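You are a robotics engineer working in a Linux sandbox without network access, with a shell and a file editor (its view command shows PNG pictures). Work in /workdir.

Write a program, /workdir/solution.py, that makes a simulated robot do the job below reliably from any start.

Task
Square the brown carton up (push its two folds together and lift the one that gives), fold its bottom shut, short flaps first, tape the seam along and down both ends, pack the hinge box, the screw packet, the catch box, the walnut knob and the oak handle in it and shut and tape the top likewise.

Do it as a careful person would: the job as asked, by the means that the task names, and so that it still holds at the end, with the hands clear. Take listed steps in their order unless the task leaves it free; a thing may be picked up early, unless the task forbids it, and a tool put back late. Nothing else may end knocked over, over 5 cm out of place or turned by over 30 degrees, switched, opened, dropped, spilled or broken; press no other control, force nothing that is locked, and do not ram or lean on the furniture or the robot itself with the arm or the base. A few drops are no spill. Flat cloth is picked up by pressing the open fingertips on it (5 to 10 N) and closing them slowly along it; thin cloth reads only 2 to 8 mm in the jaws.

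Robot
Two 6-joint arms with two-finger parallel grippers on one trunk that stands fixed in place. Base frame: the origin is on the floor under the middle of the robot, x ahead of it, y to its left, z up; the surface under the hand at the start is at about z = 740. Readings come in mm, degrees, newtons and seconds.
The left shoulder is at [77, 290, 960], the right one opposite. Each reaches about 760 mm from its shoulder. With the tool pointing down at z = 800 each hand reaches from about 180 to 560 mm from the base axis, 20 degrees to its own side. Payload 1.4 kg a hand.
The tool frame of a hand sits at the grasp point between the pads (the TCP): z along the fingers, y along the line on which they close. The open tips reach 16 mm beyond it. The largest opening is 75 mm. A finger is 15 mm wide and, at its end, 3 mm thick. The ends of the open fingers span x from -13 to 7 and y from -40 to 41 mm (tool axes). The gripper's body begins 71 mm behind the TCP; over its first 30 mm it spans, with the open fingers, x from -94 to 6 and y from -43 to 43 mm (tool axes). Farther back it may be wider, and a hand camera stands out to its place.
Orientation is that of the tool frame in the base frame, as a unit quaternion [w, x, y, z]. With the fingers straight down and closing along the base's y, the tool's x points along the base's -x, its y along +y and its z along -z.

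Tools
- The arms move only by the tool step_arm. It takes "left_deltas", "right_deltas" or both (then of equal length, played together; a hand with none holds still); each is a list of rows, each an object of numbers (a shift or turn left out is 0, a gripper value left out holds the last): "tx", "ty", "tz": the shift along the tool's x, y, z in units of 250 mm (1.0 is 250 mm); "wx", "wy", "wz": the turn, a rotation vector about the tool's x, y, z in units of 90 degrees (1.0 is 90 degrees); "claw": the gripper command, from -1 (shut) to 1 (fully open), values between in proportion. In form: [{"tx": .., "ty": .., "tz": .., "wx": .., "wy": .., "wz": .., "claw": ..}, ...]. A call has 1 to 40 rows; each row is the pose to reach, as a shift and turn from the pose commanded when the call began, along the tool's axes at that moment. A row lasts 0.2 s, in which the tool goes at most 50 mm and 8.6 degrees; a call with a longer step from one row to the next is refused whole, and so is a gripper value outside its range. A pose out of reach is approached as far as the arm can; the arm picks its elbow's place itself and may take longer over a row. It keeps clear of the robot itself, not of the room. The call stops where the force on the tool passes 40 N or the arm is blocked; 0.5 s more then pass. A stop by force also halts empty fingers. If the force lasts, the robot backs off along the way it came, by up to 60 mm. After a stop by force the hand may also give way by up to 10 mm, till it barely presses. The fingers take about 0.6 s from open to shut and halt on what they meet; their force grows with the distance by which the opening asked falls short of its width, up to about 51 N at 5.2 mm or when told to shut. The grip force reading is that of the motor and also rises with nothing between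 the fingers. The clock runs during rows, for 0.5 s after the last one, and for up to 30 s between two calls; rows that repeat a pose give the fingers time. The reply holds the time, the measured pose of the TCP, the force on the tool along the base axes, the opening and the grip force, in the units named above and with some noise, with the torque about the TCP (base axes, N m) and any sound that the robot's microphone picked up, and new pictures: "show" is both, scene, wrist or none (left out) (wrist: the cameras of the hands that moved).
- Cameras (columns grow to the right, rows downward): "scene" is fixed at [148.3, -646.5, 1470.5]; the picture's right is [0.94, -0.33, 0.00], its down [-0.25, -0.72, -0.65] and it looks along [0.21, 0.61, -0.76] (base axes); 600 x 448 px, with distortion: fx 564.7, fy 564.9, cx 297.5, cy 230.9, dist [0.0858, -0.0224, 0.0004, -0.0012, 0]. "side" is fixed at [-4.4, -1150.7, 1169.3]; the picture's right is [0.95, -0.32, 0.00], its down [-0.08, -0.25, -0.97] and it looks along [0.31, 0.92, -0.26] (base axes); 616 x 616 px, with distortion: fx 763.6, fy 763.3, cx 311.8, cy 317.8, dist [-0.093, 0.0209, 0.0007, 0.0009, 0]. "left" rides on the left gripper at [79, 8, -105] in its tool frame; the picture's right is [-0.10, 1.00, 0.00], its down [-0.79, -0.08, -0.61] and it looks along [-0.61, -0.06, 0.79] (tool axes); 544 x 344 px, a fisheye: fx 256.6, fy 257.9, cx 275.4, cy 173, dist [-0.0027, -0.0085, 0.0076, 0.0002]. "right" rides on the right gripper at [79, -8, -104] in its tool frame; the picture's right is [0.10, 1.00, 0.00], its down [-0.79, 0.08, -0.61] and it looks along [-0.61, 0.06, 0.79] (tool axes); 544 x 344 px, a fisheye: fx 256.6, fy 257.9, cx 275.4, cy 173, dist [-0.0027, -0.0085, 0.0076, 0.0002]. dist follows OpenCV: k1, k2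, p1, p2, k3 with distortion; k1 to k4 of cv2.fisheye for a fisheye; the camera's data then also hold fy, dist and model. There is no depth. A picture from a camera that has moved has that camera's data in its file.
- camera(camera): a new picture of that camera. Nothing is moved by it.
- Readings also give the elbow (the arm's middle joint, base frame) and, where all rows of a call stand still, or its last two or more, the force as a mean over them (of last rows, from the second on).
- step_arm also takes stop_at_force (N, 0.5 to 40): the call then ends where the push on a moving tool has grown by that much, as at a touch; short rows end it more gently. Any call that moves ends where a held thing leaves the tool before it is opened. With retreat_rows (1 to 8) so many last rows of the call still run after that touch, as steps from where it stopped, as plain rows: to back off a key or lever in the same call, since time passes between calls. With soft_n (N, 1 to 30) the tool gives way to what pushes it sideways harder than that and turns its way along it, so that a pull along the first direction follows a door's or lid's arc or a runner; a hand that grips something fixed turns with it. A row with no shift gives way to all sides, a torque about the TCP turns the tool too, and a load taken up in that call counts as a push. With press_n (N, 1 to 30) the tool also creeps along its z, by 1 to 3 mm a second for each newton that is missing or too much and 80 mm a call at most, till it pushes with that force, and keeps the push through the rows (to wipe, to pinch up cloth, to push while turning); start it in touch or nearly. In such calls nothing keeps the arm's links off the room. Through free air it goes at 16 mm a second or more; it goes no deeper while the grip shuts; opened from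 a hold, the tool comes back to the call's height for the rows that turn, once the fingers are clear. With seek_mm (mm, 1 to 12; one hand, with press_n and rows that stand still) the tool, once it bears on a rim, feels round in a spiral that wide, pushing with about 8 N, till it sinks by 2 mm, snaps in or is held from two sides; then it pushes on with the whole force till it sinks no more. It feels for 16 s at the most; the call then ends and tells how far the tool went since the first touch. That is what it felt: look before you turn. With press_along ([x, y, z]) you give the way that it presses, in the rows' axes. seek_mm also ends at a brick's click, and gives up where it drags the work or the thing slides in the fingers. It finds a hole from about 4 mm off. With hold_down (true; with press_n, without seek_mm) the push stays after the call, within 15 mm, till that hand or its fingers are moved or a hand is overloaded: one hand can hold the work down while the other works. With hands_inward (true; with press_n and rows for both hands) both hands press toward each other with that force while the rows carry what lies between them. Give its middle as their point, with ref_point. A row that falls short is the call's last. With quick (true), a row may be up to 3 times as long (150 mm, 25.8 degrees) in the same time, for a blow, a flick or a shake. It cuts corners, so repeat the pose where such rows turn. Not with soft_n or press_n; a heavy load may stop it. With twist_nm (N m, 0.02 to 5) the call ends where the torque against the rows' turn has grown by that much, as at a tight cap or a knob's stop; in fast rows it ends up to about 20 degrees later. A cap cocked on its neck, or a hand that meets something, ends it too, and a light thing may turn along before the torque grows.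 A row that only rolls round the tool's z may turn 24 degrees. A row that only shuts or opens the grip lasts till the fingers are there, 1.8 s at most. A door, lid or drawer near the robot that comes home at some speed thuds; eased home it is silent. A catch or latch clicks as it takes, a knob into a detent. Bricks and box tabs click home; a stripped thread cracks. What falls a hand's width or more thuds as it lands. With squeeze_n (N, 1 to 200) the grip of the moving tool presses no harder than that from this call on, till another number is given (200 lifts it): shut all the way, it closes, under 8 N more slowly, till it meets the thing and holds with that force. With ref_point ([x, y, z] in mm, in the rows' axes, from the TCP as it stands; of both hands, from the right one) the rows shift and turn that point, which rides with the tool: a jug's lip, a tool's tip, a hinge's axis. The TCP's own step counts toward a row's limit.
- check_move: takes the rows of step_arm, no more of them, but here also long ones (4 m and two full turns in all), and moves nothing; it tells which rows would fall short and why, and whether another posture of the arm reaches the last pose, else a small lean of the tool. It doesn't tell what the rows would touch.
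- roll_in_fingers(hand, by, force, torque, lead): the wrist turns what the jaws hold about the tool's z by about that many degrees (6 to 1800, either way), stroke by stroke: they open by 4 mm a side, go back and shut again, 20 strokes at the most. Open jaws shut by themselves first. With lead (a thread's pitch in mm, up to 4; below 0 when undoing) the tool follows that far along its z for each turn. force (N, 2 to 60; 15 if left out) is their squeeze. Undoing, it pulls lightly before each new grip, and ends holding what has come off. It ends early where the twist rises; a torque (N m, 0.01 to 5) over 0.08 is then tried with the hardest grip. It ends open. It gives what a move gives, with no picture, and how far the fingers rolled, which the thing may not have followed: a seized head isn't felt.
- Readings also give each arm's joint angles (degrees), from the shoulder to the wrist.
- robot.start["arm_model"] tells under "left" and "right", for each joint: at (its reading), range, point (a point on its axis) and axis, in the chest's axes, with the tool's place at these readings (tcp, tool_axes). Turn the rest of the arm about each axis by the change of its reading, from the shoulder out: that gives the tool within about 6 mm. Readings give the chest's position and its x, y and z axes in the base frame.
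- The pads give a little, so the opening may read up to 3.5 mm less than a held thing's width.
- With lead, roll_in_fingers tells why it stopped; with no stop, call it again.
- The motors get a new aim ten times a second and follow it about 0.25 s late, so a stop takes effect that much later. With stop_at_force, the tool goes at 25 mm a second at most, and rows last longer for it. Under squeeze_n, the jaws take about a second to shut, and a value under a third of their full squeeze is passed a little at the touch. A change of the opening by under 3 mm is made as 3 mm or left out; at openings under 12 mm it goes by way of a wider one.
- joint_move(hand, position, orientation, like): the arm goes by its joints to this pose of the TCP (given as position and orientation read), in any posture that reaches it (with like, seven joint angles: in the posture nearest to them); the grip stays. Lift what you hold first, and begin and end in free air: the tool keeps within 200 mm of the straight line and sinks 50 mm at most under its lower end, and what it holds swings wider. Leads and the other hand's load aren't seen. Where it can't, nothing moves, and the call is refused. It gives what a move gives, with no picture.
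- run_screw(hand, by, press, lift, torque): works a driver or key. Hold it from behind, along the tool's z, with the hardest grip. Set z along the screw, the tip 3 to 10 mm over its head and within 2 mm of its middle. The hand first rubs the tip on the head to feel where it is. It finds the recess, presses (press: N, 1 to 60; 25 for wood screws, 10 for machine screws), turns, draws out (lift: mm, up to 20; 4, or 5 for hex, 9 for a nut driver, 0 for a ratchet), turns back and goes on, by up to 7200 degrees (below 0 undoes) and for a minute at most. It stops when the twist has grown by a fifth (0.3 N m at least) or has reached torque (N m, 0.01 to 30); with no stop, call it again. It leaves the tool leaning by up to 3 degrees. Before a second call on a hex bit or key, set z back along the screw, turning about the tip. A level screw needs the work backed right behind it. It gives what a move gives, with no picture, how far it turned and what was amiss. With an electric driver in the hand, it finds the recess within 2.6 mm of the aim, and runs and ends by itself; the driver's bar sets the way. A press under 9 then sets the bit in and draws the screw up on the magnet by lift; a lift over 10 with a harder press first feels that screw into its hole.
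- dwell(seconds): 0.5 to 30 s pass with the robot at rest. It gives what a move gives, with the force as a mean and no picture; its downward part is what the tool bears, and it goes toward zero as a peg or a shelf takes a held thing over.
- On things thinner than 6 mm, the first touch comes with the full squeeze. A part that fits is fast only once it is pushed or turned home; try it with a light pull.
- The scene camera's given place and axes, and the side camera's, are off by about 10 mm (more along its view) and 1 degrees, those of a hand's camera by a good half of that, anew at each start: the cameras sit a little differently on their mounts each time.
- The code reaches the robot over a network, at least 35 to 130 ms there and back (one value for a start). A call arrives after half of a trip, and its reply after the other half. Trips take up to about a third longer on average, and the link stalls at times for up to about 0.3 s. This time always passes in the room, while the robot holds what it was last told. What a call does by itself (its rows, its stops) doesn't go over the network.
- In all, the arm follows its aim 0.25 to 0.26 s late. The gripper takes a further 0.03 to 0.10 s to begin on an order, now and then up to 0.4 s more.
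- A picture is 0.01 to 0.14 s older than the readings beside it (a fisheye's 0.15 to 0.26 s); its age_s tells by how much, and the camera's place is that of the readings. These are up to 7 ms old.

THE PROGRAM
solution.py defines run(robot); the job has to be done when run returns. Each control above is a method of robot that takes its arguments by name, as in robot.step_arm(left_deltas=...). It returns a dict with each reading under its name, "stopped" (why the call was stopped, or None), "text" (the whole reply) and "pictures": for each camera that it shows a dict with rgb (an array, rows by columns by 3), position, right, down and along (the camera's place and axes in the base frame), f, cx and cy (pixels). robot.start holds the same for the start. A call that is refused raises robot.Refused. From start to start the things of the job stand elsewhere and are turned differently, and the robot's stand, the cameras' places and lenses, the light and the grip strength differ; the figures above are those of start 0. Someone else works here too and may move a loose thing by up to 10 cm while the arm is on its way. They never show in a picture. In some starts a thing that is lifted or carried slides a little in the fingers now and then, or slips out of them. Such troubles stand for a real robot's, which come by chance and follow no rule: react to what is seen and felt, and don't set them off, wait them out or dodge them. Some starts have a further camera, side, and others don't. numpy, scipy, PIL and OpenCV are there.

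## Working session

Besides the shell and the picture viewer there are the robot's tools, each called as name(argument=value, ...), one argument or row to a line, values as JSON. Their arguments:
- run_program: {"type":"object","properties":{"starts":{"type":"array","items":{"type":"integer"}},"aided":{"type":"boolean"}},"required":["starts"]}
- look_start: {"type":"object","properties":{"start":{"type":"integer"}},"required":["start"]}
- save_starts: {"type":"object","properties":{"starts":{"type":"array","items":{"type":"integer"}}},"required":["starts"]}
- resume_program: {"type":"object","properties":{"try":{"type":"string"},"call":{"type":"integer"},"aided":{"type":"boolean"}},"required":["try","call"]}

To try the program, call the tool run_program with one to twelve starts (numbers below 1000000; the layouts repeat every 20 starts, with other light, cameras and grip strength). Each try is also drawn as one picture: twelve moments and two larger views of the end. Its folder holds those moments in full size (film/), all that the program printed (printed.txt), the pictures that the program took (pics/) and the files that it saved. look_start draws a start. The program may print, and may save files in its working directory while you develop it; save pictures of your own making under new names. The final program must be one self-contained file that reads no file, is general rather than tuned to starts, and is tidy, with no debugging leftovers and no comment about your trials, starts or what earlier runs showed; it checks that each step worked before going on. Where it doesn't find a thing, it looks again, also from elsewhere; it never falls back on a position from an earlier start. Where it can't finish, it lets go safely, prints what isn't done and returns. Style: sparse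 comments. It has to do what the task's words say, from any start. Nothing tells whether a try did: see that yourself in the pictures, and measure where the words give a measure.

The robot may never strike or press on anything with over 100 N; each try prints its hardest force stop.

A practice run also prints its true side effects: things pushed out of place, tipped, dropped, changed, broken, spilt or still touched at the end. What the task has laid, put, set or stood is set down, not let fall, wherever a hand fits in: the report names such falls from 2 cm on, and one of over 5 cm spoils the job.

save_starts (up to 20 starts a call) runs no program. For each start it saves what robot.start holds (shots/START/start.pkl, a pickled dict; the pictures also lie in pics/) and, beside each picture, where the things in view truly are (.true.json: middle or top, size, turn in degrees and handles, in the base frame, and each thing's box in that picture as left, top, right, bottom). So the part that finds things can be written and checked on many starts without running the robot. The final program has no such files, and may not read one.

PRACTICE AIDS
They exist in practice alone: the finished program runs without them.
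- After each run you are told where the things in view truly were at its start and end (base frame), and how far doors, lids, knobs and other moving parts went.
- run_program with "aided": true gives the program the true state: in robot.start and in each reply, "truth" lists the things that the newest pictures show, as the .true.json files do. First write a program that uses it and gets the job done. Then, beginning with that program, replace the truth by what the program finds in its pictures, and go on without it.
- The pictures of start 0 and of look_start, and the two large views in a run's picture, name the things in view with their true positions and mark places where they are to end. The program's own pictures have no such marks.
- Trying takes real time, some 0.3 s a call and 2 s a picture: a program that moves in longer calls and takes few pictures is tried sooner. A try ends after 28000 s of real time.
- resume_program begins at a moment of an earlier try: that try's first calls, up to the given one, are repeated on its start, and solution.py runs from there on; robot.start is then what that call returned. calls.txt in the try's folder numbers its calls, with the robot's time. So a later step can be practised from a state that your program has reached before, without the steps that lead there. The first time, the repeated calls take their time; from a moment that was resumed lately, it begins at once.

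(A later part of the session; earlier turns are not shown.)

```bash
cd /workdir && cat src/40_fit.py src/45_shapes.py
```

```text
# ---------------------------------------------------------------- fitting shapes to outlines

SLACK_SPREAD = vec(0.12, 0.05, 0.05, 0.25, 0.25, 0.5)
BLOOM = 0.3


def outline(view, pose, faces, count):
    """Which rim points of the faces lie on their common outline, with pixels and outward normals."""
    points = rim_points(faces, count)[:, :, 1:]
    sides = (np.roll(faces, -1, 1) - faces)[:, :, None]
    pixels = project(view.lens, pose, points).reshape(-1, 2)
    along = project(view.lens, pose, points + 0.01 * sides).reshape(-1, 2) - pixels
    normals = along[:, ::-1] * (1, -1) / (norm(along)[:, None] + 1e-9)
    mask = np.float32(silhouette(view.lens, pose, faces))
    step = sample(mask, pixels - 2.2 * normals, np.nan) - sample(mask, pixels + 2.2 * normals, np.nan)
    index = np.flatnonzero(abs(step) > 0.8)
    return index, pixels[index], (normals * np.sign(step)[:, None])[index]


def rim_of(faces, count):
    return rim_points(faces, count)[:, :, 1:].reshape(-1, 3)


def search(shape, state, views, cues, span, step, turns=(0,), count=5):
    """The shift and turn of a shape (x, y, yaw, ...) that best sets it off from its background, and that contrast."""
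    line = np.arange(-(span // step), span // step + 1) * step
    shifts = np.stack(np.meshgrid(line, line, [0.0]), -1).reshape(-1, 1, 3)
    best = (np.array(state, float), -1)
    poses = [view.pose for view in views]
    for angle in turns:
        trial = np.array(state, float)
        trial[2] += angle
        faces = shape(trial)
        total, seen, wanted = np.zeros(len(shifts)), 0, 1
        for view, pose, cue in zip(views, poses, cues):
            index, pixels, normals = outline(view, pose, faces, count)
            if len(index) < 4:
                continue
            points = rim_of(faces, count)[index]
            out = rays(view.lens, pose, pixels + normals) - rays(view.lens, pose, pixels)
            out *= max(step, 3) / norm(out)[:, None]
            inner, outer = (sample(cue, project(view.lens, pose, points + side * out + shifts), np.nan)
                            for side in (-1, 1))
            total += np.nansum(np.clip(inner - outer, -1, 1), axis=1)
            seen, wanted = seen + np.isfinite(inner - outer).sum(axis=1), wanted + len(index)
        score = total / np.maximum(seen, 0.7 * wanted)
        if score.max() > best[1]:
            trial[:2] += shifts[score.argmax(), 0, :2]
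            best = (trial, score.max())
    return best


def edges(view, cue, faces, count, reach):
    """Where the cue drops across the outline: rim point numbers, pixels, normals, and how many were looked for."""
    index, pixels, normals = outline(view, view.pose, faces, count)
    if not len(index):
        return index, pixels, normals, 0
    steps = np.arange(-reach - 1.5, reach + 1.6, 0.5)
    profile = sample(cue, pixels[:, None] + steps[:, None] * normals[:, None], np.nan)
    steps = steps[3:-3]
    drop = profile[:, :-6] - profile[:, 6:]
    visible = np.isfinite(drop[:, abs(steps) <= 3]).all(axis=1)
    drop = np.nan_to_num(drop) * (1 - 0.3 * (steps / reach) ** 2)
    peak = drop.max(axis=1, keepdims=True)
    weight = np.maximum(drop - 0.6 * peak, 0) * (abs(steps - steps[drop.argmax(axis=1)][:, None]) < 2.6) + 1e-9
    found = pixels + normals * (weight @ steps / weight.sum(axis=1) - BLOOM)[:, None]
    good = visible & (peak[:, 0] > 0.18)
    return index[good], found[good], normals[good], visible.sum()


def slopes(function, size, step=0.02):
    value = function(np.zeros(size))
    return value, np.array([(function(step * unit) - value) / step for unit in np.eye(size)]).T


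def fit(shape, state, spread, views, cues, reaches=(8, 6, 4, 3, 3), count=12, starts=None, calibrate=False):
    """Least squares of a shape's state on its outlines; gives it with the share of the outline that agrees."""
    prior, state = np.array(state, float), np.array(state, float)
    calibration, size = views[0].calibration, len(prior)
    spreads = np.r_[spread, calibration.spread, np.tile(SLACK_SPREAD, len(views))]
    for view in views:
        view.slack = np.zeros(6)
    for reach in reaches:
        offset = np.r_[state - prior, calibration.values * calibrate, np.ravel([view.slack for view in views])]
        normal, gradient = np.diag(spreads ** -2.0), offset / spreads ** 2
        agreeing = wanted = 0
        for number, (view, cue) in enumerate(zip(views, cues)):
            index, found, normals, visible = edges(view, cue, shape(starts[number] if starts else state), count, reach)
            wanted += visible
            if len(index) < 4:
                continue
            pose, points = view.pose, rim_of(shape(state), count)[index]

            def misses(pose, points):
                return ((project(view.lens, pose, points) - found) * normals).sum(axis=1)

            jacobian = np.zeros((len(index), len(spreads)))
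            miss, jacobian[:, :size] = slopes(lambda d: misses(pose, rim_of(shape(state + d), count)[index]), size)
            if calibrate:
                part = jacobian[:, size:][:, calibration.PART[view.name]]
                part[:] = slopes(lambda d: misses(calibration.camera(view, d), points), part.shape[1])[1]
            if view.name in HANDS:
                part = jacobian[:, size + len(calibration.values) + 6 * number:][:, :6]
                part[:] = slopes(lambda d: misses(calibration.camera(view, slack=d), points), 6)[1]
            weight = 3 / count / (1 + (miss / (60 if starts else reach / 3)) ** 2)
            normal += jacobian.T @ (jacobian * weight[:, None])
            gradient += jacobian.T @ (weight * miss)
            agreeing += (abs(miss) < 2).sum()
        change = -np.linalg.solve(normal, gradient)
        state += change[:size]
        calibration.values += change[size:][:len(calibration.values)]
        for view, slack in zip(views, change[-6 * len(views):].reshape(-1, 6)):
            view.slack = view.slack + slack
        starts = None
    return state, agreeing / max(wanted, 2 * count)


# ---------------------------------------------------------------- the things of the job

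def placed(state, points):
    """Points given about a thing's foot, in the base frame."""
    return np.asarray(points, float) @ turn(Z, state[2]).T + vec(state[0], state[1], TABLE)


def flat_shape(state):
    """The flat carton's four panels, about the middle of the long wall that lies on the table."""
    panels = (-94, 7.5, 36, 11.5, 112), (36, 11.5, 224, 11.5, 114), (-94, 0.5, 94, 0.5, 114), (94, 0.5, 224, 4, 112)
    return placed(state, [[[x0, -y, z0], [x1, -y, z1], [x1, y, z1], [x0, y, z0]] for x0, z0, x1, z1, y in panels])


HALF_LENGTH, HALF_WIDTH, WALL, FLAP = 95, 65, 97, 65


class Form(NamedTuple):
    """How the squared carton rests: with its other end open or shut, standing or lying with the worked end in front."""

    rim: float
    lying: bool

    def shape(self, state):
        """State: x, y and yaw, skew, and the angles of the worked end's flaps (long, short, long, short)."""
        ring = np.array([[-1, -1, 0], [1, -1, 0], [1, 1, 0], [-1, 1, 0]]) @ np.array(
            [HALF_LENGTH * X, HALF_WIDTH * heading(90 + state[3])[0], Z])
        faces = [ring] if self.rim < WALL + FLAP else []
        for a, b, angle in zip(ring, np.roll(ring, -1, 0), state[4:]):
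            along, top = (b - a) / norm(b - a), self.rim * Z
            c, d, flap = a + 2 * along + top, b - 2 * along + top, turn(along, -angle) @ (FLAP * Z)
            faces += [[a, b, b + top, a + top], [c, d, d + flap, c + flap]]
        if self.lying:
            faces = (faces - (self.rim - WALL / 2) * Z) @ turn(X, -90) + ring[2, 1] * Z
        return placed(state, faces)


SLEEVE, INVERTED = Form(WALL + FLAP, True), Form(WALL + FLAP, False)
ON_ITS_SIDE, UPRIGHT = Form(WALL + 2, True), Form(WALL + 2, False)


def drum(x, y, radius, z0, z1):
    ring = np.array([vec(x, y, 0) + radius * heading(30 * i)[0] for i in range(13)])
    sides = [[a + z0 * Z, b + z0 * Z, b + z1 * Z, a + z1 * Z] for a, b in zip(ring, ring[1:])]
    return np.array(sides + [ring[[i, i + 1, 10 - i, 11 - i]] + z1 * Z for i in range(5)])


def gun_shape(state):
    """The blue parts of the tape gun lying on its side: the handle and the hub of the roll."""
    return placed(state, np.vstack([block(-152, -29, -28, -6, 13, 45), drum(30, 12, 35, 54, 55)[12:]]))


def placard_shape(state):
    return placed(state, [[[-210, 0, 0], [210, 0, 0], [210, 96, 265], [-210, 96, 265]]])


class Fitting(NamedTuple):
    """A thing to pack, with its place along the box and above the box's floor."""

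    name: str
    size: tuple
    cue: str
    along: float
    base: float = 0

    @property
    def turns(self):
        return (0,) if self.size[0] == self.size[1] else range(0, 180, 10)

    @property
    def rests(self):
        length, width, height = self.size
        return [self] if length == width else [self, self._replace(size=(length, height, width))]

    def shape(self, state):
        """State: x, y, yaw and the height of its foot above the table."""
        length, width, height = self.size
        if length == width:
            faces = np.vstack([drum(0, 0, 19, 20, 32), drum(0, 0, 13, 0, 6)[:12]])
        else:
            faces = block(-length / 2, length / 2, -width / 2, width / 2, 0, height)
        return placed(state, faces + state[3] * Z)


FITTINGS = (Fitting("screw packet", (56, 40, 30), "warm", 60), Fitting("walnut knob", (38, 38, 34), "walnut", -64),
            Fitting("oak handle", (90, 18, 25), "warm", -24), Fitting("catch box", (60, 32, 22), "white", 12),
            Fitting("hinge box", (80, 42, 26), "blue", 4, 24))


def solid(state, x0, x1, y0, y1, z0, z1, tilt=0):
    """An obstacle: a box about a thing's foot, as centre, axes and half sizes."""
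    axes = turn(Z, state[2]) @ turn(X, tilt)
    return placed(state, 0 * Z) + axes @ vec(x0 + x1, y0 + y1, z0 + z1) / 2, axes, vec(x1 - x0, y1 - y0, z1 - z0) / 2


def distances(points, solids):
    """Signed distance from each point to the nearest of the solids."""
    centres, axes, halves = (np.array(part) for part in zip(*solids))
    beyond = abs((points - centres[:, None]) @ axes) - halves[:, None]
    return (norm(np.maximum(beyond, 0)) + np.minimum(beyond.max(axis=2), 0)).min(axis=0)


def bounds(state, faces, margin=0):
    points = (faces.reshape(-1, 3) - placed(state, 0 * Z)) @ turn(Z, state[2])
    return solid(state, *np.c_[points.min(axis=0) - margin, points.max(axis=0) + margin].ravel())


def gun_solids(state):
    return [solid(state, -154, -20, -30, -4, 0, 47), solid(state, -20, 80, -38, 62, 0, 58),
            solid(state, 60, 154, -63, 0, 0, 58)]
```

```bash
cd /workdir && cat src/50_rig.py
```

```text
# ---------------------------------------------------------------- moving the arms

class Aim(NamedTuple):
    """Where a point of the tool (the fingertips, or `at` in tool axes) truly is to be, and how hard it pushes."""

    point: np.ndarray
    axes: np.ndarray
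    opening: float
    push: np.ndarray = np.zeros(3)
    at: np.ndarray = TIP * Z

    @property
    def tcp(self):
        return self.point - self.axes @ self.at

    def moved(self, shift):
        return self._replace(point=self.point + shift, push=0 * Z)

    def backed(self, distance):
        return self.moved(-distance * self.axes[:, 2])


class Load(NamedTuple):
    """What a hand holds: its width in the jaws, its weight and centre, and spheres that cover it (tool axes)."""

    width: float
    weight: float = 0
    centre: np.ndarray = np.zeros(3)
    balls: np.ndarray = np.zeros((0, 4))


def turn_between(a, b):
    return np.degrees(Rotation.from_matrix(b @ a.T).as_rotvec())


class Rig:
    """The two arms, commanded in true coordinates and kept clear of known obstacles."""

    def __init__(self, robot):
        self.robot = robot
        self.calibration = Calibration()
        self.pose, self.joints, self.opening, self.force = {}, {}, {}, {}
        self.read(robot.start)
        self.command = dict(self.pose)
        self.asked = dict(self.opening)
        self.last = dict.fromkeys(HANDS)
        self.load = dict.fromkeys(HANDS)
        self.adrift = set()
        self.random = np.random.default_rng(0)
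        self.room = {"table": [solid(0 * Z, -2e3, 2e3, -2e3, 2e3, -500, 0)],
                     "body": [solid(0 * Z, -300, 169, -500, 500, -500, 126), solid(0 * Z, -70, -20, -25, 25, 0, 900)]}

    def read(self, reply):
        for hand in HANDS:
            if hand + "_position" in reply:
                w, *xyz = reply[hand + "_orientation"]
                self.pose[hand] = vec(*reply[hand + "_position"]), Rotation.from_quat([*xyz, w]).as_matrix()
                self.joints[hand] = inverse(hand, *self.pose[hand])
                self.opening[hand] = reply[hand + "_opening"]
                self.force[hand] = vec(*reply[hand + "_wrist_force"])

    def look(self, name, lens=None):
        lens = lens or self.robot.camera(camera=name)["pictures"][name]
        return View(name, lens, self.joints, dict(self.opening), self.calibration)

    def wait(self, seconds):
        self.read(self.robot.dwell(seconds=seconds))

    def posture(self, hand, aim):
        return inverse(hand, aim.tcp - self.calibration.arm(hand)[1], aim.axes)

    def aim_at(self, hand, q, opening):
        p, R = forward(hand, q)
        return Aim(p + self.calibration.arm(hand)[1] + TIP * R[:, 2], R, opening)

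    def where(self, hand, at=TIP * Z):
        """The hand's true pose, from the readings."""
        q = self.joints[hand]
        lag = q - inverse(hand, *self.command[hand])
        outer = np.sign(lag) * np.maximum(abs(lag) - 0.3, 0) / SERVO_GIVE
        aim = self.aim_at(hand, q + self.calibration.arm(hand)[0] + sag(hand, q, outer), self.asked[hand])
        return aim._replace(point=aim.tcp + aim.axes @ at, at=at)

    def servo_angles(self, hand, aim, load):
        """The joint angles to ask for so that the soft arm ends at the aim."""
        q = self.posture(hand, aim)
        outer = torques(hand, q, aim.point, -aim.push) if aim.push.any() else 0
        if load:
            outer = outer + torques(hand, q, aim.tcp + aim.axes @ load.centre, -load.weight * Z)
        return q - self.calibration.arm(hand)[0] - sag(hand, q, outer) - SERVO_GIVE * outer

    def order(self, hand, aim):
        q = self.servo_angles(hand, aim, self.load[hand])
        if joint_margin(q) < -4:
            raise Failed(f"a pose is out of the {hand} arm's reach")
        return forward(hand, np.clip(q, LIMITS[0] + 4.2, LIMITS[1] - 4.2))

    def glide(self, step=12, spin=5, rest=2, squeeze=None, **paths):
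        """Move one or both hands straight from aim to aim, in step with each other; gives the replies' text."""
        paths = {hand: [path] if isinstance(path, Aim) else path for hand, path in paths.items()}
        tracks = {hand: [] for hand in paths}
        now = {hand: self.last[hand] or self.where(hand) for hand in paths}
        for leg in zip(*paths.values()):
            rows = 1
            for hand, aim in zip(paths, leg):
                (p0, R0), (p1, R1) = (tracks[hand] or [self.command[hand]])[-1][:2], self.order(hand, aim)
                rows = max(rows, int(np.ceil(max(norm(p1 - p0) / step, norm(turn_between(R0, R1)) / spin))))
            for hand, aim in zip(paths, leg):
                old = now[hand]
                start, swing = old.tcp + old.axes @ aim.at, turn_between(old.axes, aim.axes)
                for t in np.arange(1, rows + 1) / rows:
                    between = aim._replace(point=start + t * (aim.point - start), axes=turn_by(t * swing) @ old.axes,
                                           push=old.push + t * (aim.push - old.push))
                    tracks[hand].append((*self.order(hand, between), aim.opening))
                now[hand] = aim
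        self.last.update(dict.fromkeys(paths))
        text = self.play({hand: track + track[-1:] * rest for hand, track in tracks.items()}, squeeze)
        self.last.update(now)
        return text

    def play(self, tracks, squeeze=None):
        """Run rows of poses and openings. A stop for a thing that left the fingers counts only if the load is gone."""
        text = ""
        while any(tracks.values()):
            heard, stop = self.send({hand: track[:40] for hand, track in tracks.items()}, squeeze)
            text += heard
            if not stop:
                tracks = {hand: track[40:] for hand, track in tracks.items()}
                continue
            if "left the tool" not in stop:
                raise Failed(f"a move ended early: {stop}")
            self.send({hand: [(*self.pose[hand], self.asked[hand])] * 5 for hand in tracks if self.load[hand]})
            for hand, track in tracks.items():
                rest = track[int(re.search(r"\d+", stop + " 40").group()):] or track[-1:]
                (p0, R0), (p, R, width) = self.command[hand], rest[0]
                tracks[hand] = [(p0 + t * (p - p0), turn_by(t * turn_between(R0, R)) @ R0, width)
                                for t in (0.25, 0.5, 0.75)] + rest
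        return text

    def send(self, tracks, squeeze=None):
        if not tracks:
            return "", None
        arguments = {"squeeze_n": squeeze} if squeeze else {}
        for hand, track in tracks.items():
            p0, R0 = self.command[hand]
            rows = [np.r_[R0.T @ (p - p0) / 250, R0.T @ turn_between(R0, R) / 90, np.clip(width / 37.5 - 1, -1, 1)]
                    for p, R, width in track]
            arguments[hand + "_deltas"] = [dict(zip("tx ty tz wx wy wz claw".split(), row.tolist())) for row in rows]
        try:
            reply = self.robot.step_arm(**arguments)
        except self.robot.Refused as refusal:
            raise Failed(f"a move was refused: {refusal}") from None
        self.read(reply)
        stop = reply["stopped"] or ("out of reach" if "short by" in reply["text"] else None)
        for hand, track in tracks.items():
            *self.command[hand], self.asked[hand] = track[-1]
            if stop:
                self.command[hand] = self.pose[hand]
                self.adrift.add(hand)
        for hand, load in self.load.items():
            if load and self.opening[hand] < 0.4 * load.width:
                self.load[hand] = None
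                raise Slipped(f"what the {hand} hand held slipped out")
        return reply["text"], stop

    def grip(self, hand, opening, squeeze=None):
        self.glide(rest=4, squeeze=squeeze, **{hand: (self.last[hand] or self.where(hand))._replace(opening=opening)})
        return self.opening[hand]

    def release(self, hand, opening):
        self.load[hand] = None
        self.grip(hand, opening)

    def settle(self, force=3, **aims):
        """Lower the hands till they bear on something; gives the aims at those heights."""
        for _ in range(8):
            self.glide(step=5, **{hand: aim._replace(push=-force * Z) for hand, aim in aims.items()})
            drops = {hand: aim.point[2] - self.where(hand, aim.at).point[2] for hand, aim in aims.items()}
            aims = {hand: aim.moved(-drops[hand] * Z) for hand, aim in aims.items()}
            if max(drops.values()) < 1:
                return aims
        raise Failed("no surface was felt")

    def spheres(self, hand, q, opening, load=None):
        centres, radii = balls(hand, q, opening), BALL_RADII
        if load:
            p, R = forward(hand, q)
            centres, radii = np.vstack([p + load.balls[:, :3] @ R.T, centres]), np.r_[load.balls[:, 3], radii]
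        return centres + self.calibration.arm(hand)[1], radii

    def obstacles(self, *without):
        return [part for name, parts in self.room.items() if name not in without for part in parts]

    def clearance(self, hand, q, opening, solids, load=None, other=None):
        centres, radii = self.spheres(hand, q, opening, load)
        own = norm(centres[:-10, None] - centres[-5:]) - radii[:-10, None] - radii[-5:]
        gaps = distances(centres[:-3], solids)
        if other is not None:
            gaps = np.minimum(gaps, (norm(centres[:-3, None] - other[0]) - other[1]).min(axis=1) - 6)
        return min((gaps - radii[:-3]).min(), own.min() + 6)

    def ease(self, hand, aim, solids, load=None, other=None):
        """Room to spare at an aim, in mm, a degree short of a joint's limit counting as 2 mm."""
        q = self.posture(hand, aim)
        spare = 2 * (joint_margin(self.servo_angles(hand, aim, load)) - 4)
        return spare if spare < -30 else min(spare, self.clearance(hand, q, aim.opening, solids, load, other))

    def other_arm(self, hand):
        other = HANDS[hand == "left"]
        return self.spheres(other, self.posture(other, self.where(other)), self.opening[other], self.load[other])

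    def route(self, hand, goal, opening):
        """Joint waypoints to a posture that keep clear of the room and the other arm."""
        start, solids, other = self.posture(hand, self.where(hand)), self.obstacles(), self.other_arm(hand)
        lever = vec(8, 8, 7, 4, 4, 3)

        def gap(q):
            return self.clearance(hand, q, opening, solids, self.load[hand], other)

        ends = [(start, gap(start) - 2), (goal, gap(goal) - 2)]

        def free(a, b):
            count = int(norm((b - a) * lever) / 14) + 2
            for t in self.random.permutation(np.arange(1, count + 1)) / count:
                q = a + t * (b - a)
                if gap(q) < min(16, *[room + 0.1 * norm((q - end) * lever) for end, room in ends]):
                    return False
            return True

        def nearby(q, reach):
            change = reach * (self.random.normal(size=6) * vec(1, 0.7, 0.7, 1, 1, 1) - vec(0, 1, 0.3, 0.5, 0, 0))
            return np.clip(q + change, LIMITS[0] + 10, LIMITS[1] - 10)

        if free(start, goal):
            return [start, goal]
        onward, back = [[start]], [[goal]]
        for attempt in range(900):
            grown, facing = (onward, back) if attempt % 2 else (back, onward)
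            branch = grown[self.random.integers(len(grown)) if attempt > 120 else 0]
            q = nearby(branch[-1], min(3 + attempt / 8, self.random.uniform(4, 25)))
            if free(branch[-1], q):
                grown.append(branch + [q])
                for twig in sorted(facing, key=lambda twig: norm((twig[-1] - q) * lever))[:6]:
                    if free(q, twig[-1]):
                        way = grown[-1] + twig[::-1]
                        return way if attempt % 2 else way[::-1]
        raise Failed(f"no clear way for the {hand} arm")

    def travel(self, **aims):
        """Take each hand through free air to its aim, one after the other."""
        for hand, aim in aims.items():
            way = self.route(hand, self.posture(hand, aim), max(aim.opening, self.opening[hand]))
            postures = [a + t * (b - a) for a, b in zip(way, way[1:])
                        for t in np.linspace(0, 1, int(abs(b - a).max() / 9) + 2)[1:]]
            path = [self.aim_at(hand, q, aim.opening) for q in postures[:-1]] + [aim]
            self.glide(step=30 if self.load[hand] else 42, spin=7.5, rest=3, **{hand: path})
            if hand in self.adrift:
                self.anchor(hand)

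    def anchor(self, hand):
        """After a move that ended early, make the commanded pose known again."""
        p, R = self.command[hand]
        x, y, z, w = Rotation.from_matrix(R).as_quat().tolist()
        try:
            self.read(self.robot.joint_move(hand=hand, position=p.tolist(), orientation=[w, x, y, z]))
            self.adrift.discard(hand)
        except self.robot.Refused:
            pass
```

```bash
cd /workdir && cat src/60_survey.py
```

```text
# ---------------------------------------------------------------- finding things

def around(view, faces):
    return cv2.dilate(silhouette(view.lens, view.pose, faces), np.ones((5, 5), np.uint8)) > 0


def cues_of(views, kind, ignoring=()):
    cues = [view.cue(kind) for view in views]
    for view, cue in zip(views, cues):
        for faces in ignoring:
            cue[around(view, faces)] = np.nan
    return cues


def refine(shape, state, spread, views, cues):
    state = search(shape, state, views, cues, 12, 3, range(-9, 10, 3), 8)[0]
    return fit(shape, state, spread, views, cues, (6, 4, 3, 3))


def find_wall(views, carton, placard, nearest=520):
    """A point of the wall along the table's left end and the table's direction, from the light strip round its top."""
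    grid = np.stack(np.meshgrid(np.arange(0, 1000, 4.0), np.arange(-800, 800, 4.0), [TABLE]), -1)[:, :, 0]
    cues = cues_of(views, "card", [flat_shape(carton), placard_shape(placard)])
    layers = np.array([sample(cue, project(view.lens, view.pose, grid), np.nan) for view, cue in zip(views, cues)])
    seen = np.isfinite(layers)
    ridges = [cv2.morphologyEx(np.nan_to_num(layer, nan=1), cv2.MORPH_TOPHAT, np.ones((7, 7))) for layer in layers]
    ridge = (ridges * seen).sum(axis=0) / np.maximum(seen.sum(axis=0), 2)
    middle = placed(carton, 65 * X)
    spots, weights = grid[ridge > 0.05] - middle, np.minimum(ridge[ridge > 0.05], 0.25)

    def strongest(direction, least, most):
        votes, bins = np.histogram(spots @ direction, np.arange(least - 20, most, 4), weights=weights)
        votes = np.convolve(votes, [-1, -1, -1, 0, 2, 2, 2, 0, -1, -1, -1], "valid")
        return votes.max(), bins[votes.argmax() + 5] + 7

    yaw = max(placard[2] + np.arange(-11, 11, 0.5), key=lambda yaw: strongest(-heading(yaw)[1], 90, 450)[0]
              + strongest(-heading(yaw)[0], nearest, 850)[0])
    votes, distance = strongest(-heading(yaw)[0], nearest, 850)
    return np.r_[(middle - heading(yaw)[0] * (distance if votes > 35 else nearest))[:2], yaw]


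class Survey:
    """Finds the things on the table and keeps the rig's obstacles up to date."""

    def __init__(self, rig):
        self.rig = rig
        self.camera = {hand: rig.look(hand, rig.robot.start["pictures"][hand]).place for hand in HANDS}
        self.flat = self.placard = self.wall = self.gun = self.form = self.box = self.lost = None
        self.fittings, self.last_seen = {}, {}

    @property
    def carton(self):
        return self.form.shape(self.box) if self.form else flat_shape(self.flat)

    def outlooks(self, hand, target, ranges, ahead, room=25):
        """Postures from which the hand's camera looks down on a target, `ahead` mm beyond the fingertips."""
        rig, found, camera = self.rig, [], self.camera[hand]
        solids, other, az = rig.obstacles(), rig.other_arm(hand), azimuth(target - SHOULDER[hand])
        sight = (vec(ahead, 0, TIP) - camera) / norm(vec(ahead, 0, TIP) - camera)
        for distance, swing, tilt, roll in itertools.product(ranges, range(-100, 101, 25), (-30, -15, 0, 15, 35, 55),
                                                             (-90, -45, 0, 45, 90)):
            R = lean(az + swing, tilt, roll)
            q = rig.posture(hand, Aim(target, R, 75, at=camera + distance * sight))
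            if (R @ sight)[2] < -0.5 and joint_margin(q) > 9 and rig.clearance(hand, q, 75, solids, other=other) > room:
                found.append((q, R @ sight))
        return found

    def visit(self, hand, q):
        self.rig.travel(**{hand: self.rig.aim_at(hand, q, 75)})
        return self.rig.look(hand)

    def overlook(self, hand, target, count=1, ranges=(300, 380), way=-Z):
        """Pictures of a target from a near outlook along a way, then from others with a different line of sight."""
        options, views, sights = self.outlooks(hand, target, ranges, 40), [], []
        for _ in range(count if options else 0):
            here = self.rig.joints[hand]
            q, sight = min(options, key=lambda option: norm((option[0] - here) * vec(1, 1, 1, 0.7, 0.7, 0.5))
                           - 400 * option[1] @ way - 300 * min([0.45] + [norm(option[1] - old) for old in sights]))
            sights.append(sight)
            views.append(self.visit(hand, q))
        return views

    def park(self, hand):
        q = vec(-10, -8, 108, 70, 0, 0) if hand == "left" else vec(-60, -8, 108, 70, 0, 0)
        self.rig.travel(**{hand: self.rig.aim_at(hand, q, 75)})

    def calibrate(self):
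        """Find the flat carton, and from its outline in many postures the errors of the arms and cameras."""
        rig = self.rig
        rig.calibration.values[:] = 0
        views = [rig.look(name) for name in ("scene", "right", "left")]
        cues = cues_of(views, "card")
        guess, contrast = search(flat_shape, (380, -120, -90), views[:2], cues[:2], 300, 20, range(-90, 90, 8))
        if contrast < 0.3:
            raise Failed("the flat carton was not found")
        starts = [search(flat_shape, guess, [view], [cue], 70, 7, range(-12, 13, 3), 8)[0]
                  for view, cue in zip(views, cues)]
        self.flat = fit(flat_shape, guess, (50, 50, 20), views, cues, (12, 12, 10, 8, 6, 4, 3), 24, starts, True)[0]
        self.map_room(views)
        for hand, idle in (HANDS, HANDS[::-1]):
            self.park(idle)
            views += [rig.look(idle), rig.look("scene")]
            middle = placed(self.flat, 65 * X)
            visited = [views[0].joints[hand]]
            for ahead, count in ((0, 3), (45, 5)):
                options = [q for q, _ in self.outlooks(hand, middle, (260, 340), ahead, 45)]
                tour = []
                for _ in range(count):
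                    tour.append(max(options, key=lambda q: min(norm((q - old) * vec(2, 1, 1, 1, 1, 0.6))
                                                               for old in visited + tour)))
                visited += tour
                views += [self.visit(hand, q) for q in sorted(tour, key=lambda q: q[5] if ahead else -q[5])]
            rig.calibration.mount[hand] = find_mount([view for view in views if view.name == hand])
        for view in views:
            view.mask_robot()
        self.flat, agreement = fit(flat_shape, self.flat, (50, 50, 20), views, cues_of(views, "card"),
                                   (24, 20, 16, 12, 9, 6, 4, 3, 3), 24, calibrate=True)
        LOG("calibrated", self.flat, agreement, rig.calibration.values[[3, 4, 5, 15, 16, 17]], TRUE())
        rig.last = dict.fromkeys(HANDS)
        if agreement < 0.72:
            raise Failed("the pictures of the flat carton do not agree")
        self.map_room(views)

    def map_room(self, views):
        cues = cues_of(views, "white", [self.carton])
        guess = np.r_[placed(self.flat, vec(65, 230, 0))[:2], self.flat[2]]
        placard = search(placard_shape, guess, views[:7], cues[:7], 210, 14, range(-40, 41, 4), 10)[0]
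        self.placard = fit(placard_shape, placard, (20, 20, 5), views, cues, count=24)[0]
        self.wall = find_wall(views, self.flat, self.placard)
        LOG("room", self.placard, self.wall)
        self.rig.room.update(placard=[solid(self.placard, -212, 212, 0, 150, -20, 284, -20)],
                             wall=[solid(self.wall, -500, 0, -900, 900, 0, 900)],
                             carton=[bounds(self.flat, self.carton)])

    def card_cues(self, views):
        """The carton's colour where the bare table lies behind it."""
        cues = cues_of(views, "card", [placard_shape(self.placard)])
        left_end = (placed(self.wall, 25 * X) - placed(self.placard, 0 * Z)) @ heading(self.wall[2])[0]
        top = np.array([[[x, y, 0], [x + 100, y, 0], [x + 100, y + 100, 0], [x, y + 100, 0]]
                        for x in left_end + np.arange(0, 1100, 100) for y in range(-490, 100, 100)])
        for view, cue in zip(views, cues):
            cue[silhouette(view.lens, view.pose, placed([*self.placard[:2], self.wall[2]], top)) == 0] = np.nan
        return cues

    def all_views(self, target, count=1):
        views = [view for hand in HANDS[::-1] for view in self.overlook(hand, target, count, (330, 400))]
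        return views + [self.rig.look("scene")]

    def find_flat(self, views=None):
        for count in (1, 2):
            views = views or self.all_views(placed(self.flat, 65 * X), count)
            cues = self.card_cues(views)
            state = search(flat_shape, self.flat, views, cues, 130, 10, range(-40, 41, 4), 8)[0]
            state, agreement = refine(flat_shape, state, (20, 20, 10), views, cues)
            LOG("flat", state, agreement, TRUE())
            if agreement > 0.65:
                self.flat, self.form = state, None
                self.rig.room["carton"] = [bounds(state, self.carton)]
                return state
            views = None
        raise Failed("the flat carton was not found")

    def expect(self, form, state, margin=25):
        self.form, self.box = form, np.array(state, float)
        self.rig.room["carton"] = [bounds(self.box, self.carton, margin)]

    def match_box(self, form, guess, views, turns=32):
        """A flap taken to be folded is raised again where card is seen in its place."""
        cues = self.card_cues(views)

        def fitted(state, reaches):
            return fit(form.shape, state, np.r_[20, 20, 10, 8, np.where(state[4:] < 80, 12, 0.1)], views, cues, reaches, 16)

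        state = search(form.shape, guess, views, cues, 130, 10, range(-turns, turns + 1, 4), 6)[0]
        state = fitted(state, (16, 14, 12, 9, 6, 4))[0]
        for angle, flap in itertools.product((0, 25, 50), range(4, 8)):
            if state[flap] > angle + 20:
                raised = np.where(np.arange(8) == flap, angle, state)
                values = np.concatenate([cue[silhouette(view.lens, view.pose, form.shape(raised)) > around(view, form.shape(state))]
                                         for view, cue in zip(views, cues)])
                if (values > 0.5).sum() > 2 * (values < 0.5).sum() + 60:
                    state = raised
        return fitted(state, (9, 6, 4, 3, 3))

    def identify(self):
        """Which of the ways in question the carton rests in, after a mishap. None stands for flat."""
        guesses = {form: guess for form, guess in self.lost.items() if form}
        views = guesses and self.all_views(placed(np.mean(list(guesses.values()), axis=0), 90 * Z), 2)
        matches = [(form, *self.match_box(form, guess, views, 88)) for form, guess in guesses.items()]
        LOG("identify", matches, BOX(), TRUE())
        form, state, _ = max(matches + [(None, None, 0.55)], key=lambda match: match[2])
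        if form:
            self.expect(form, state, 4)
        elif None in self.lost:
            self.find_flat()
        else:
            raise Failed("the carton was not found")
        self.lost = None

    def confirm_carton(self):
        """With the hands about to touch it: is it still where it was seen?"""
        shape, state = (self.form.shape, self.box) if self.form else (flat_shape, self.flat)
        views = [self.rig.look(name) for name in (*HANDS, "scene")]
        cues = self.card_cues(views)
        here, anywhere = (search(shape, state, views, cues, span, 10, range(-turns, turns + 1, 6))[1]
                          for span, turns in ((10, 6), (110, 30)))
        LOG("still there", here, anywhere)
        if anywhere > max(here + 0.2, 0.35):
            raise Failed("the carton has been moved")

    def tape_seen(self, box):
        """Whether a strip warmer than the card runs along the seam and down the ends. The far one may be out of sight."""
        stations = vec(-126, -111, -75, -38, 0, 38, 75, 115)
        along, across = np.meshgrid(stations, (-12, 12, -44, 44), indexing="ij")
        spots = placed(box, np.stack([np.clip(along, -96, 96), across, box.rim - np.maximum(abs(along) - 96, 0)], -1))
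        normals = np.where(abs(stations[:, None]) > 96, np.sign(stations[:, None]) * box.way(1, 0, 0), Z)
        warmer = np.full(len(stations), np.nan)
        for count in (1, 2):
            for hand, side in SIDE.items():
                for view in self.overlook(hand, box.at(-95 * side, 0, -20), count, (220, 280), box.way(side, 0, -0.45)):
                    warmth = np.where(view.clear, cv2.blur(view.tones[..., 0] - view.tones[..., 2], (3, 3)), np.nan)
                    values = sample(warmth, project(view.lens, view.pose, spots), np.nan)
                    sights = view.pose[0] - spots[:, 0]
                    facing = (sights * normals).sum(axis=1) > 0.3 * norm(sights)
                    step = values[:, :2].min(axis=1) - np.fmin(values[:, 2], values[:, 3])
                    warmer = np.fmax(warmer, np.where(facing, step, np.nan))
            LOG("tape", 100 * warmer)
            taped = warmer > 0.12
            if taped[:2].all() and taped[2:-1].sum() >= 4 and (taped[-1] or np.isnan(warmer[-1])):
                return True
        return False

    def find_box(self, form=None, guess=None):
        """Look at the squared carton from above with all cameras."""
        if form:
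            self.expect(form, guess)
        views = []
        for count in (1, 2):
            views += self.all_views(placed(self.box, 90 * Z), count)
            state, agreement = self.match_box(self.form, self.box, views)
            LOG("box", state, agreement, BOX(), TRUE())
            if agreement > 0.68 - 0.07 * count:
                self.expect(self.form, state, 4)
                return
        raise Failed("the carton does not rest as it should")

    def find_gun(self):
        """Look for the tape gun to the right of the carton, or where it lay before."""
        right, back = heading(self.wall[2])
        first = placed(self.flat, 65 * X) + 350 * right if self.gun is None else placed(self.gun, 0 * Z)
        for shift in (0 * Z, -120 * back, 150 * right, 150 * back, -200 * right):
            if self.match_gun(self.overlook("right", first + shift), first + shift, 200):
                return self.gun
        raise Failed("the tape gun was not found")

    def match_gun(self, views, near, span):
        cues = cues_of(views, "blue")
        state, contrast = search(gun_shape, np.r_[near[:2], 0], views, cues, span, 8, range(0, 360, 8))
        if contrast < 0.35:
            return False
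        state, agreement = refine(gun_shape, state, (20, 20, 10), views, cues)
        LOG("gun", state, contrast, agreement, WHERE("blue tape gun"))
        if agreement > 0.5:
            self.gun, self.rig.room["gun"] = state, gun_solids(state)
        return agreement > 0.5

    def find_fittings(self):
        """Look for all the fittings to the left of the carton."""
        right, back = heading(self.wall[2])
        target = placed(self.flat, 65 * X) + 70 * back
        target += right * ((placed(self.wall, 240 * X) - target) @ right)
        for shift in (0 * Z, -50 * back, 110 * back, 130 * right):
            views = self.overlook("left", target + shift, 1, (360, 440))
            for fitting in FITTINGS:
                if fitting not in self.fittings:
                    self.last_seen[fitting.name] = target
                    self.match_fitting([fitting], views, 260, 0.75)
            if len(self.fittings) == len(FITTINGS):
                break
            if self.fittings:
                target = placed(np.median(list(self.fittings.values()), axis=0), 0 * Z)

    def find_again(self, fitting):
        """Look round where a fitting was last; gives it as it now rests, or None."""
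        for shift in (0 * Z, 90 * Y, 90 * X, -90 * X, -90 * Y):
            views = self.overlook("left", self.last_seen[fitting.name] + shift, 2)
            if found := self.match_fitting(fitting.rests, views, 200, 0.5 if fitting.cue == "walnut" else 0.65):
                return found
        return None

    def confirm_fitting(self, fitting):
        """From just above it, where it lies in the hand's shadow."""
        views = [self.rig.look("left")]
        cues = [cv2.morphologyEx(views[0].cue(fitting.cue, -4 * (fitting.cue == "white")), cv2.MORPH_CLOSE, np.ones((5, 5)))]
        state, contrast = search(fitting.shape, self.fittings[fitting], views, cues, 18, 3, range(-12, 13, 4))
        state, agreement = refine(fitting.shape, state, (10, 10, 10, 2), views, cues)
        LOG("close", state, contrast, agreement, WHERE(fitting.name))
        if contrast > 0.45 and agreement > 0.55:
            self.note(fitting, state)
            return True
        return False

    def note(self, fitting, state):
        self.fittings[fitting], self.last_seen[fitting.name] = state, placed(state, 0 * Z)
        self.rig.room[fitting.name] = [bounds(state, fitting.shape(state))]

    def match_fitting(self, rests, views, span, least):
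        """Note and give the way of resting that suits the pictures best, if enough of its outline agrees."""
        known = [other.shape(state) for other, state in self.fittings.items() if other.cue == rests[0].cue]
        matches = [(least, None, None)]
        for fitting in rests:
            cues = cues_of(views, fitting.cue, [self.carton, placard_shape(self.placard), *known])
            guess = np.r_[self.last_seen[fitting.name][:2], 0, 7]
            for _ in range(3):
                state, contrast = search(fitting.shape, guess, views, cues, span, 6, fitting.turns)
                if contrast < 0.3:
                    break
                state, agreement = refine(fitting.shape, state, (10, 10, 10, 2 * len(views)), views, cues)
                LOG(fitting.name, state, contrast, agreement, WHERE(fitting.name))
                matches.append((agreement, fitting, state))
                if agreement > 0.75:
                    break
                for view, cue in zip(views, cues):
                    cue[around(view, fitting.shape(state))] = np.nan
        _, fitting, state = max(matches, key=lambda match: match[0])
        if fitting:
            self.note(fitting, state)
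        return fitting
```

```bash
cd /workdir && cat src/70_moves.py
```

```text
# ---------------------------------------------------------------- hand poses about the carton

SIDE = {"left": 1, "right": -1}


class Fold(NamedTuple):
    """A hand at its fold of the flat carton: where it feels the table, and its stance."""

    hand: str
    flat: np.ndarray
    floor: float = 2
    tilt: float = 42
    swing: float = 0
    across: float = 0

    def aim(self, along, up, push=0 * Z, opening=0, steeper=0):
        side = SIDE[self.hand]
        R = lean(self.flat[2] + 90 - 90 * side, self.tilt - steeper, -90 * side) @ turn(Y, -self.swing)
        lower_tip = placed(self.flat, vec(along, self.across, self.floor + up))
        return Aim(lower_tip + R[:, 1] * np.sign(R[2, 1]) * opening / 2, R, opening, push)

    def outside(self, gap, up):
        return self.aim(65 - SIDE[self.hand] * (160 + gap), up)

    def squeeze(self, angle, force, up=3, opening=0, radius=130, down=0):
        """The left hand stops its fold while the right one pushes toward it, the end wall raised by `angle`."""
        c, s, _ = heading(angle)[0]
        line = vec(189 + 130 * c, 0, 130 * s)
        push = turn(Z, self.flat[2]) @ line * force / norm(line)
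        if self.hand == "left":
            return self.aim(-95, 0, push * (1, 1, 0) - (2 + force / 4) * Z)
        return self.aim(95 + radius * c, up + radius * s, -push - down * Z, opening, np.interp(angle, (90, 140), (0, 22)))


class Box(NamedTuple):
    """The box with its worked end up. Its length runs from the left hand's end to the right hand's."""

    x: float
    y: float
    yaw: float
    rim: float

    def at(self, along, across, up):
        return placed(self, vec(along, across, self.rim + up))

    def way(self, along, across, up):
        return turn(Z, self.yaw) @ vec(along, across, up)

    def local(self, point):
        return (point - self.at(0, 0, 0)) @ turn(Z, self.yaw)

    def pinch(self, along, across, up, pitch, swing, opening=0):
        R = turn(Z, self.yaw + 90) @ turn(Y, -pitch) @ turn(X, -swing) @ lean(0, 0, 90)
        return Aim(self.at(along, across, up), R, opening, at=0 * Z)

    def end(self, hand, across, up, gap=0, force=0):
        """The shut fingertips against the hand's end wall."""
        point = self.at(-SIDE[hand] * (HALF_LENGTH + 1 + gap), across, up)
        az = azimuth(point - SHOULDER[hand])
        az += -22 if hand == "left" else np.clip(wrap(self.yaw + 180 - az), -68, 68)
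        return Aim(point, lean(az, 60), 0, self.way(SIDE[hand] * force, 0, 0))

    def short(self, hand, inside, up, opening=75, inward=0, down=0, across=0):
        """The leading finger `inside` mm in from the hand's end wall, the jaws closing along the box."""
        side = SIDE[hand]
        R = turn(self.way(0, 1, 0), -25) @ lean(self.yaw + 90, 10) if hand == "left" else lean(self.yaw + 90, 17)
        middle = self.at(side * (inside - 92.5), across - 16, up - 4) + side * opening / 2 * R[:, 1]
        return Aim(middle, R, opening, self.way(side * inward, 0, -down))

    def long(self, hand, across, up, inward=0, down=0):
        R, opening = (lean(self.yaw - 44, 58), 0) if hand == "left" else (lean(self.yaw + 90, 58), 75)
        return Aim(self.at(0, SIDE[hand] * across, up), R, opening, self.way(0, -SIDE[hand] * inward, -down))

    def straddle(self, up, down=0, opening=40, along=-62, across=0):
        return Aim(self.at(along, across, up), lean(self.yaw, 48), opening, -down * Z)

    def hold(self, across, up, down=0, along=45, swing=43):
        return Aim(self.at(along, across, up), lean(self.yaw - swing, 58), 0, -down * Z)

    def roll(self, grip, along, up, rise, push=0, down=0, across=0):
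        """The gun's roller at a place on the seam, its handle raised by `rise` degrees from the way it tapes."""
        gun = turn(Z, self.yaw) @ turn(Y, rise) @ turn(X, 90)
        return Aim(self.at(along, across, up), gun @ grip.axes, 0, self.way(push, 0, -down), grip.local(ROLLER))

    def inside(self, along, across, up, sway, opening=0):
        return Aim(self.at(along, across, up), turn(self.way(0, 1, 0), -sway) @ lean(self.yaw + 90, 12), opening,
                   at=0 * Z)


def both(pose, *steps):
    return {hand: [pose(hand, *step) for step in steps] for hand in HANDS}


class GunGrip(NamedTuple):
    """The tool's place and axes about the lying gun's foot."""

    point: np.ndarray
    axes: np.ndarray

    def local(self, points):
        return (points - self.point) @ self.axes

    def aim(self, state, up=0, opening=0):
        return Aim(placed(state, self.point + up * Z), turn(Z, state[2]) @ self.axes, opening, at=0 * Z)

    @property
    def load(self):
        return Load(22, 4.5, self.local(vec(20, 0, 29)), np.c_[self.local(GUN_BALLS[:, :3]), GUN_BALLS[:, 3]])


GUN_BALLS = np.array([[-135, -17, 29, 20], [-100, -17, 29, 20], [30, -10, 29, 30], [30, 34, 29, 30], [52, 12, 29, 30],
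                      [8, 12, 29, 30], [90, -30, 29, 28], [128, -42, 29, 28]])
ROLLER = vec(138, -50, 29)
WORK_GRIP = GunGrip(vec(-58, -17, 25), lean(0, 16, 180))
```

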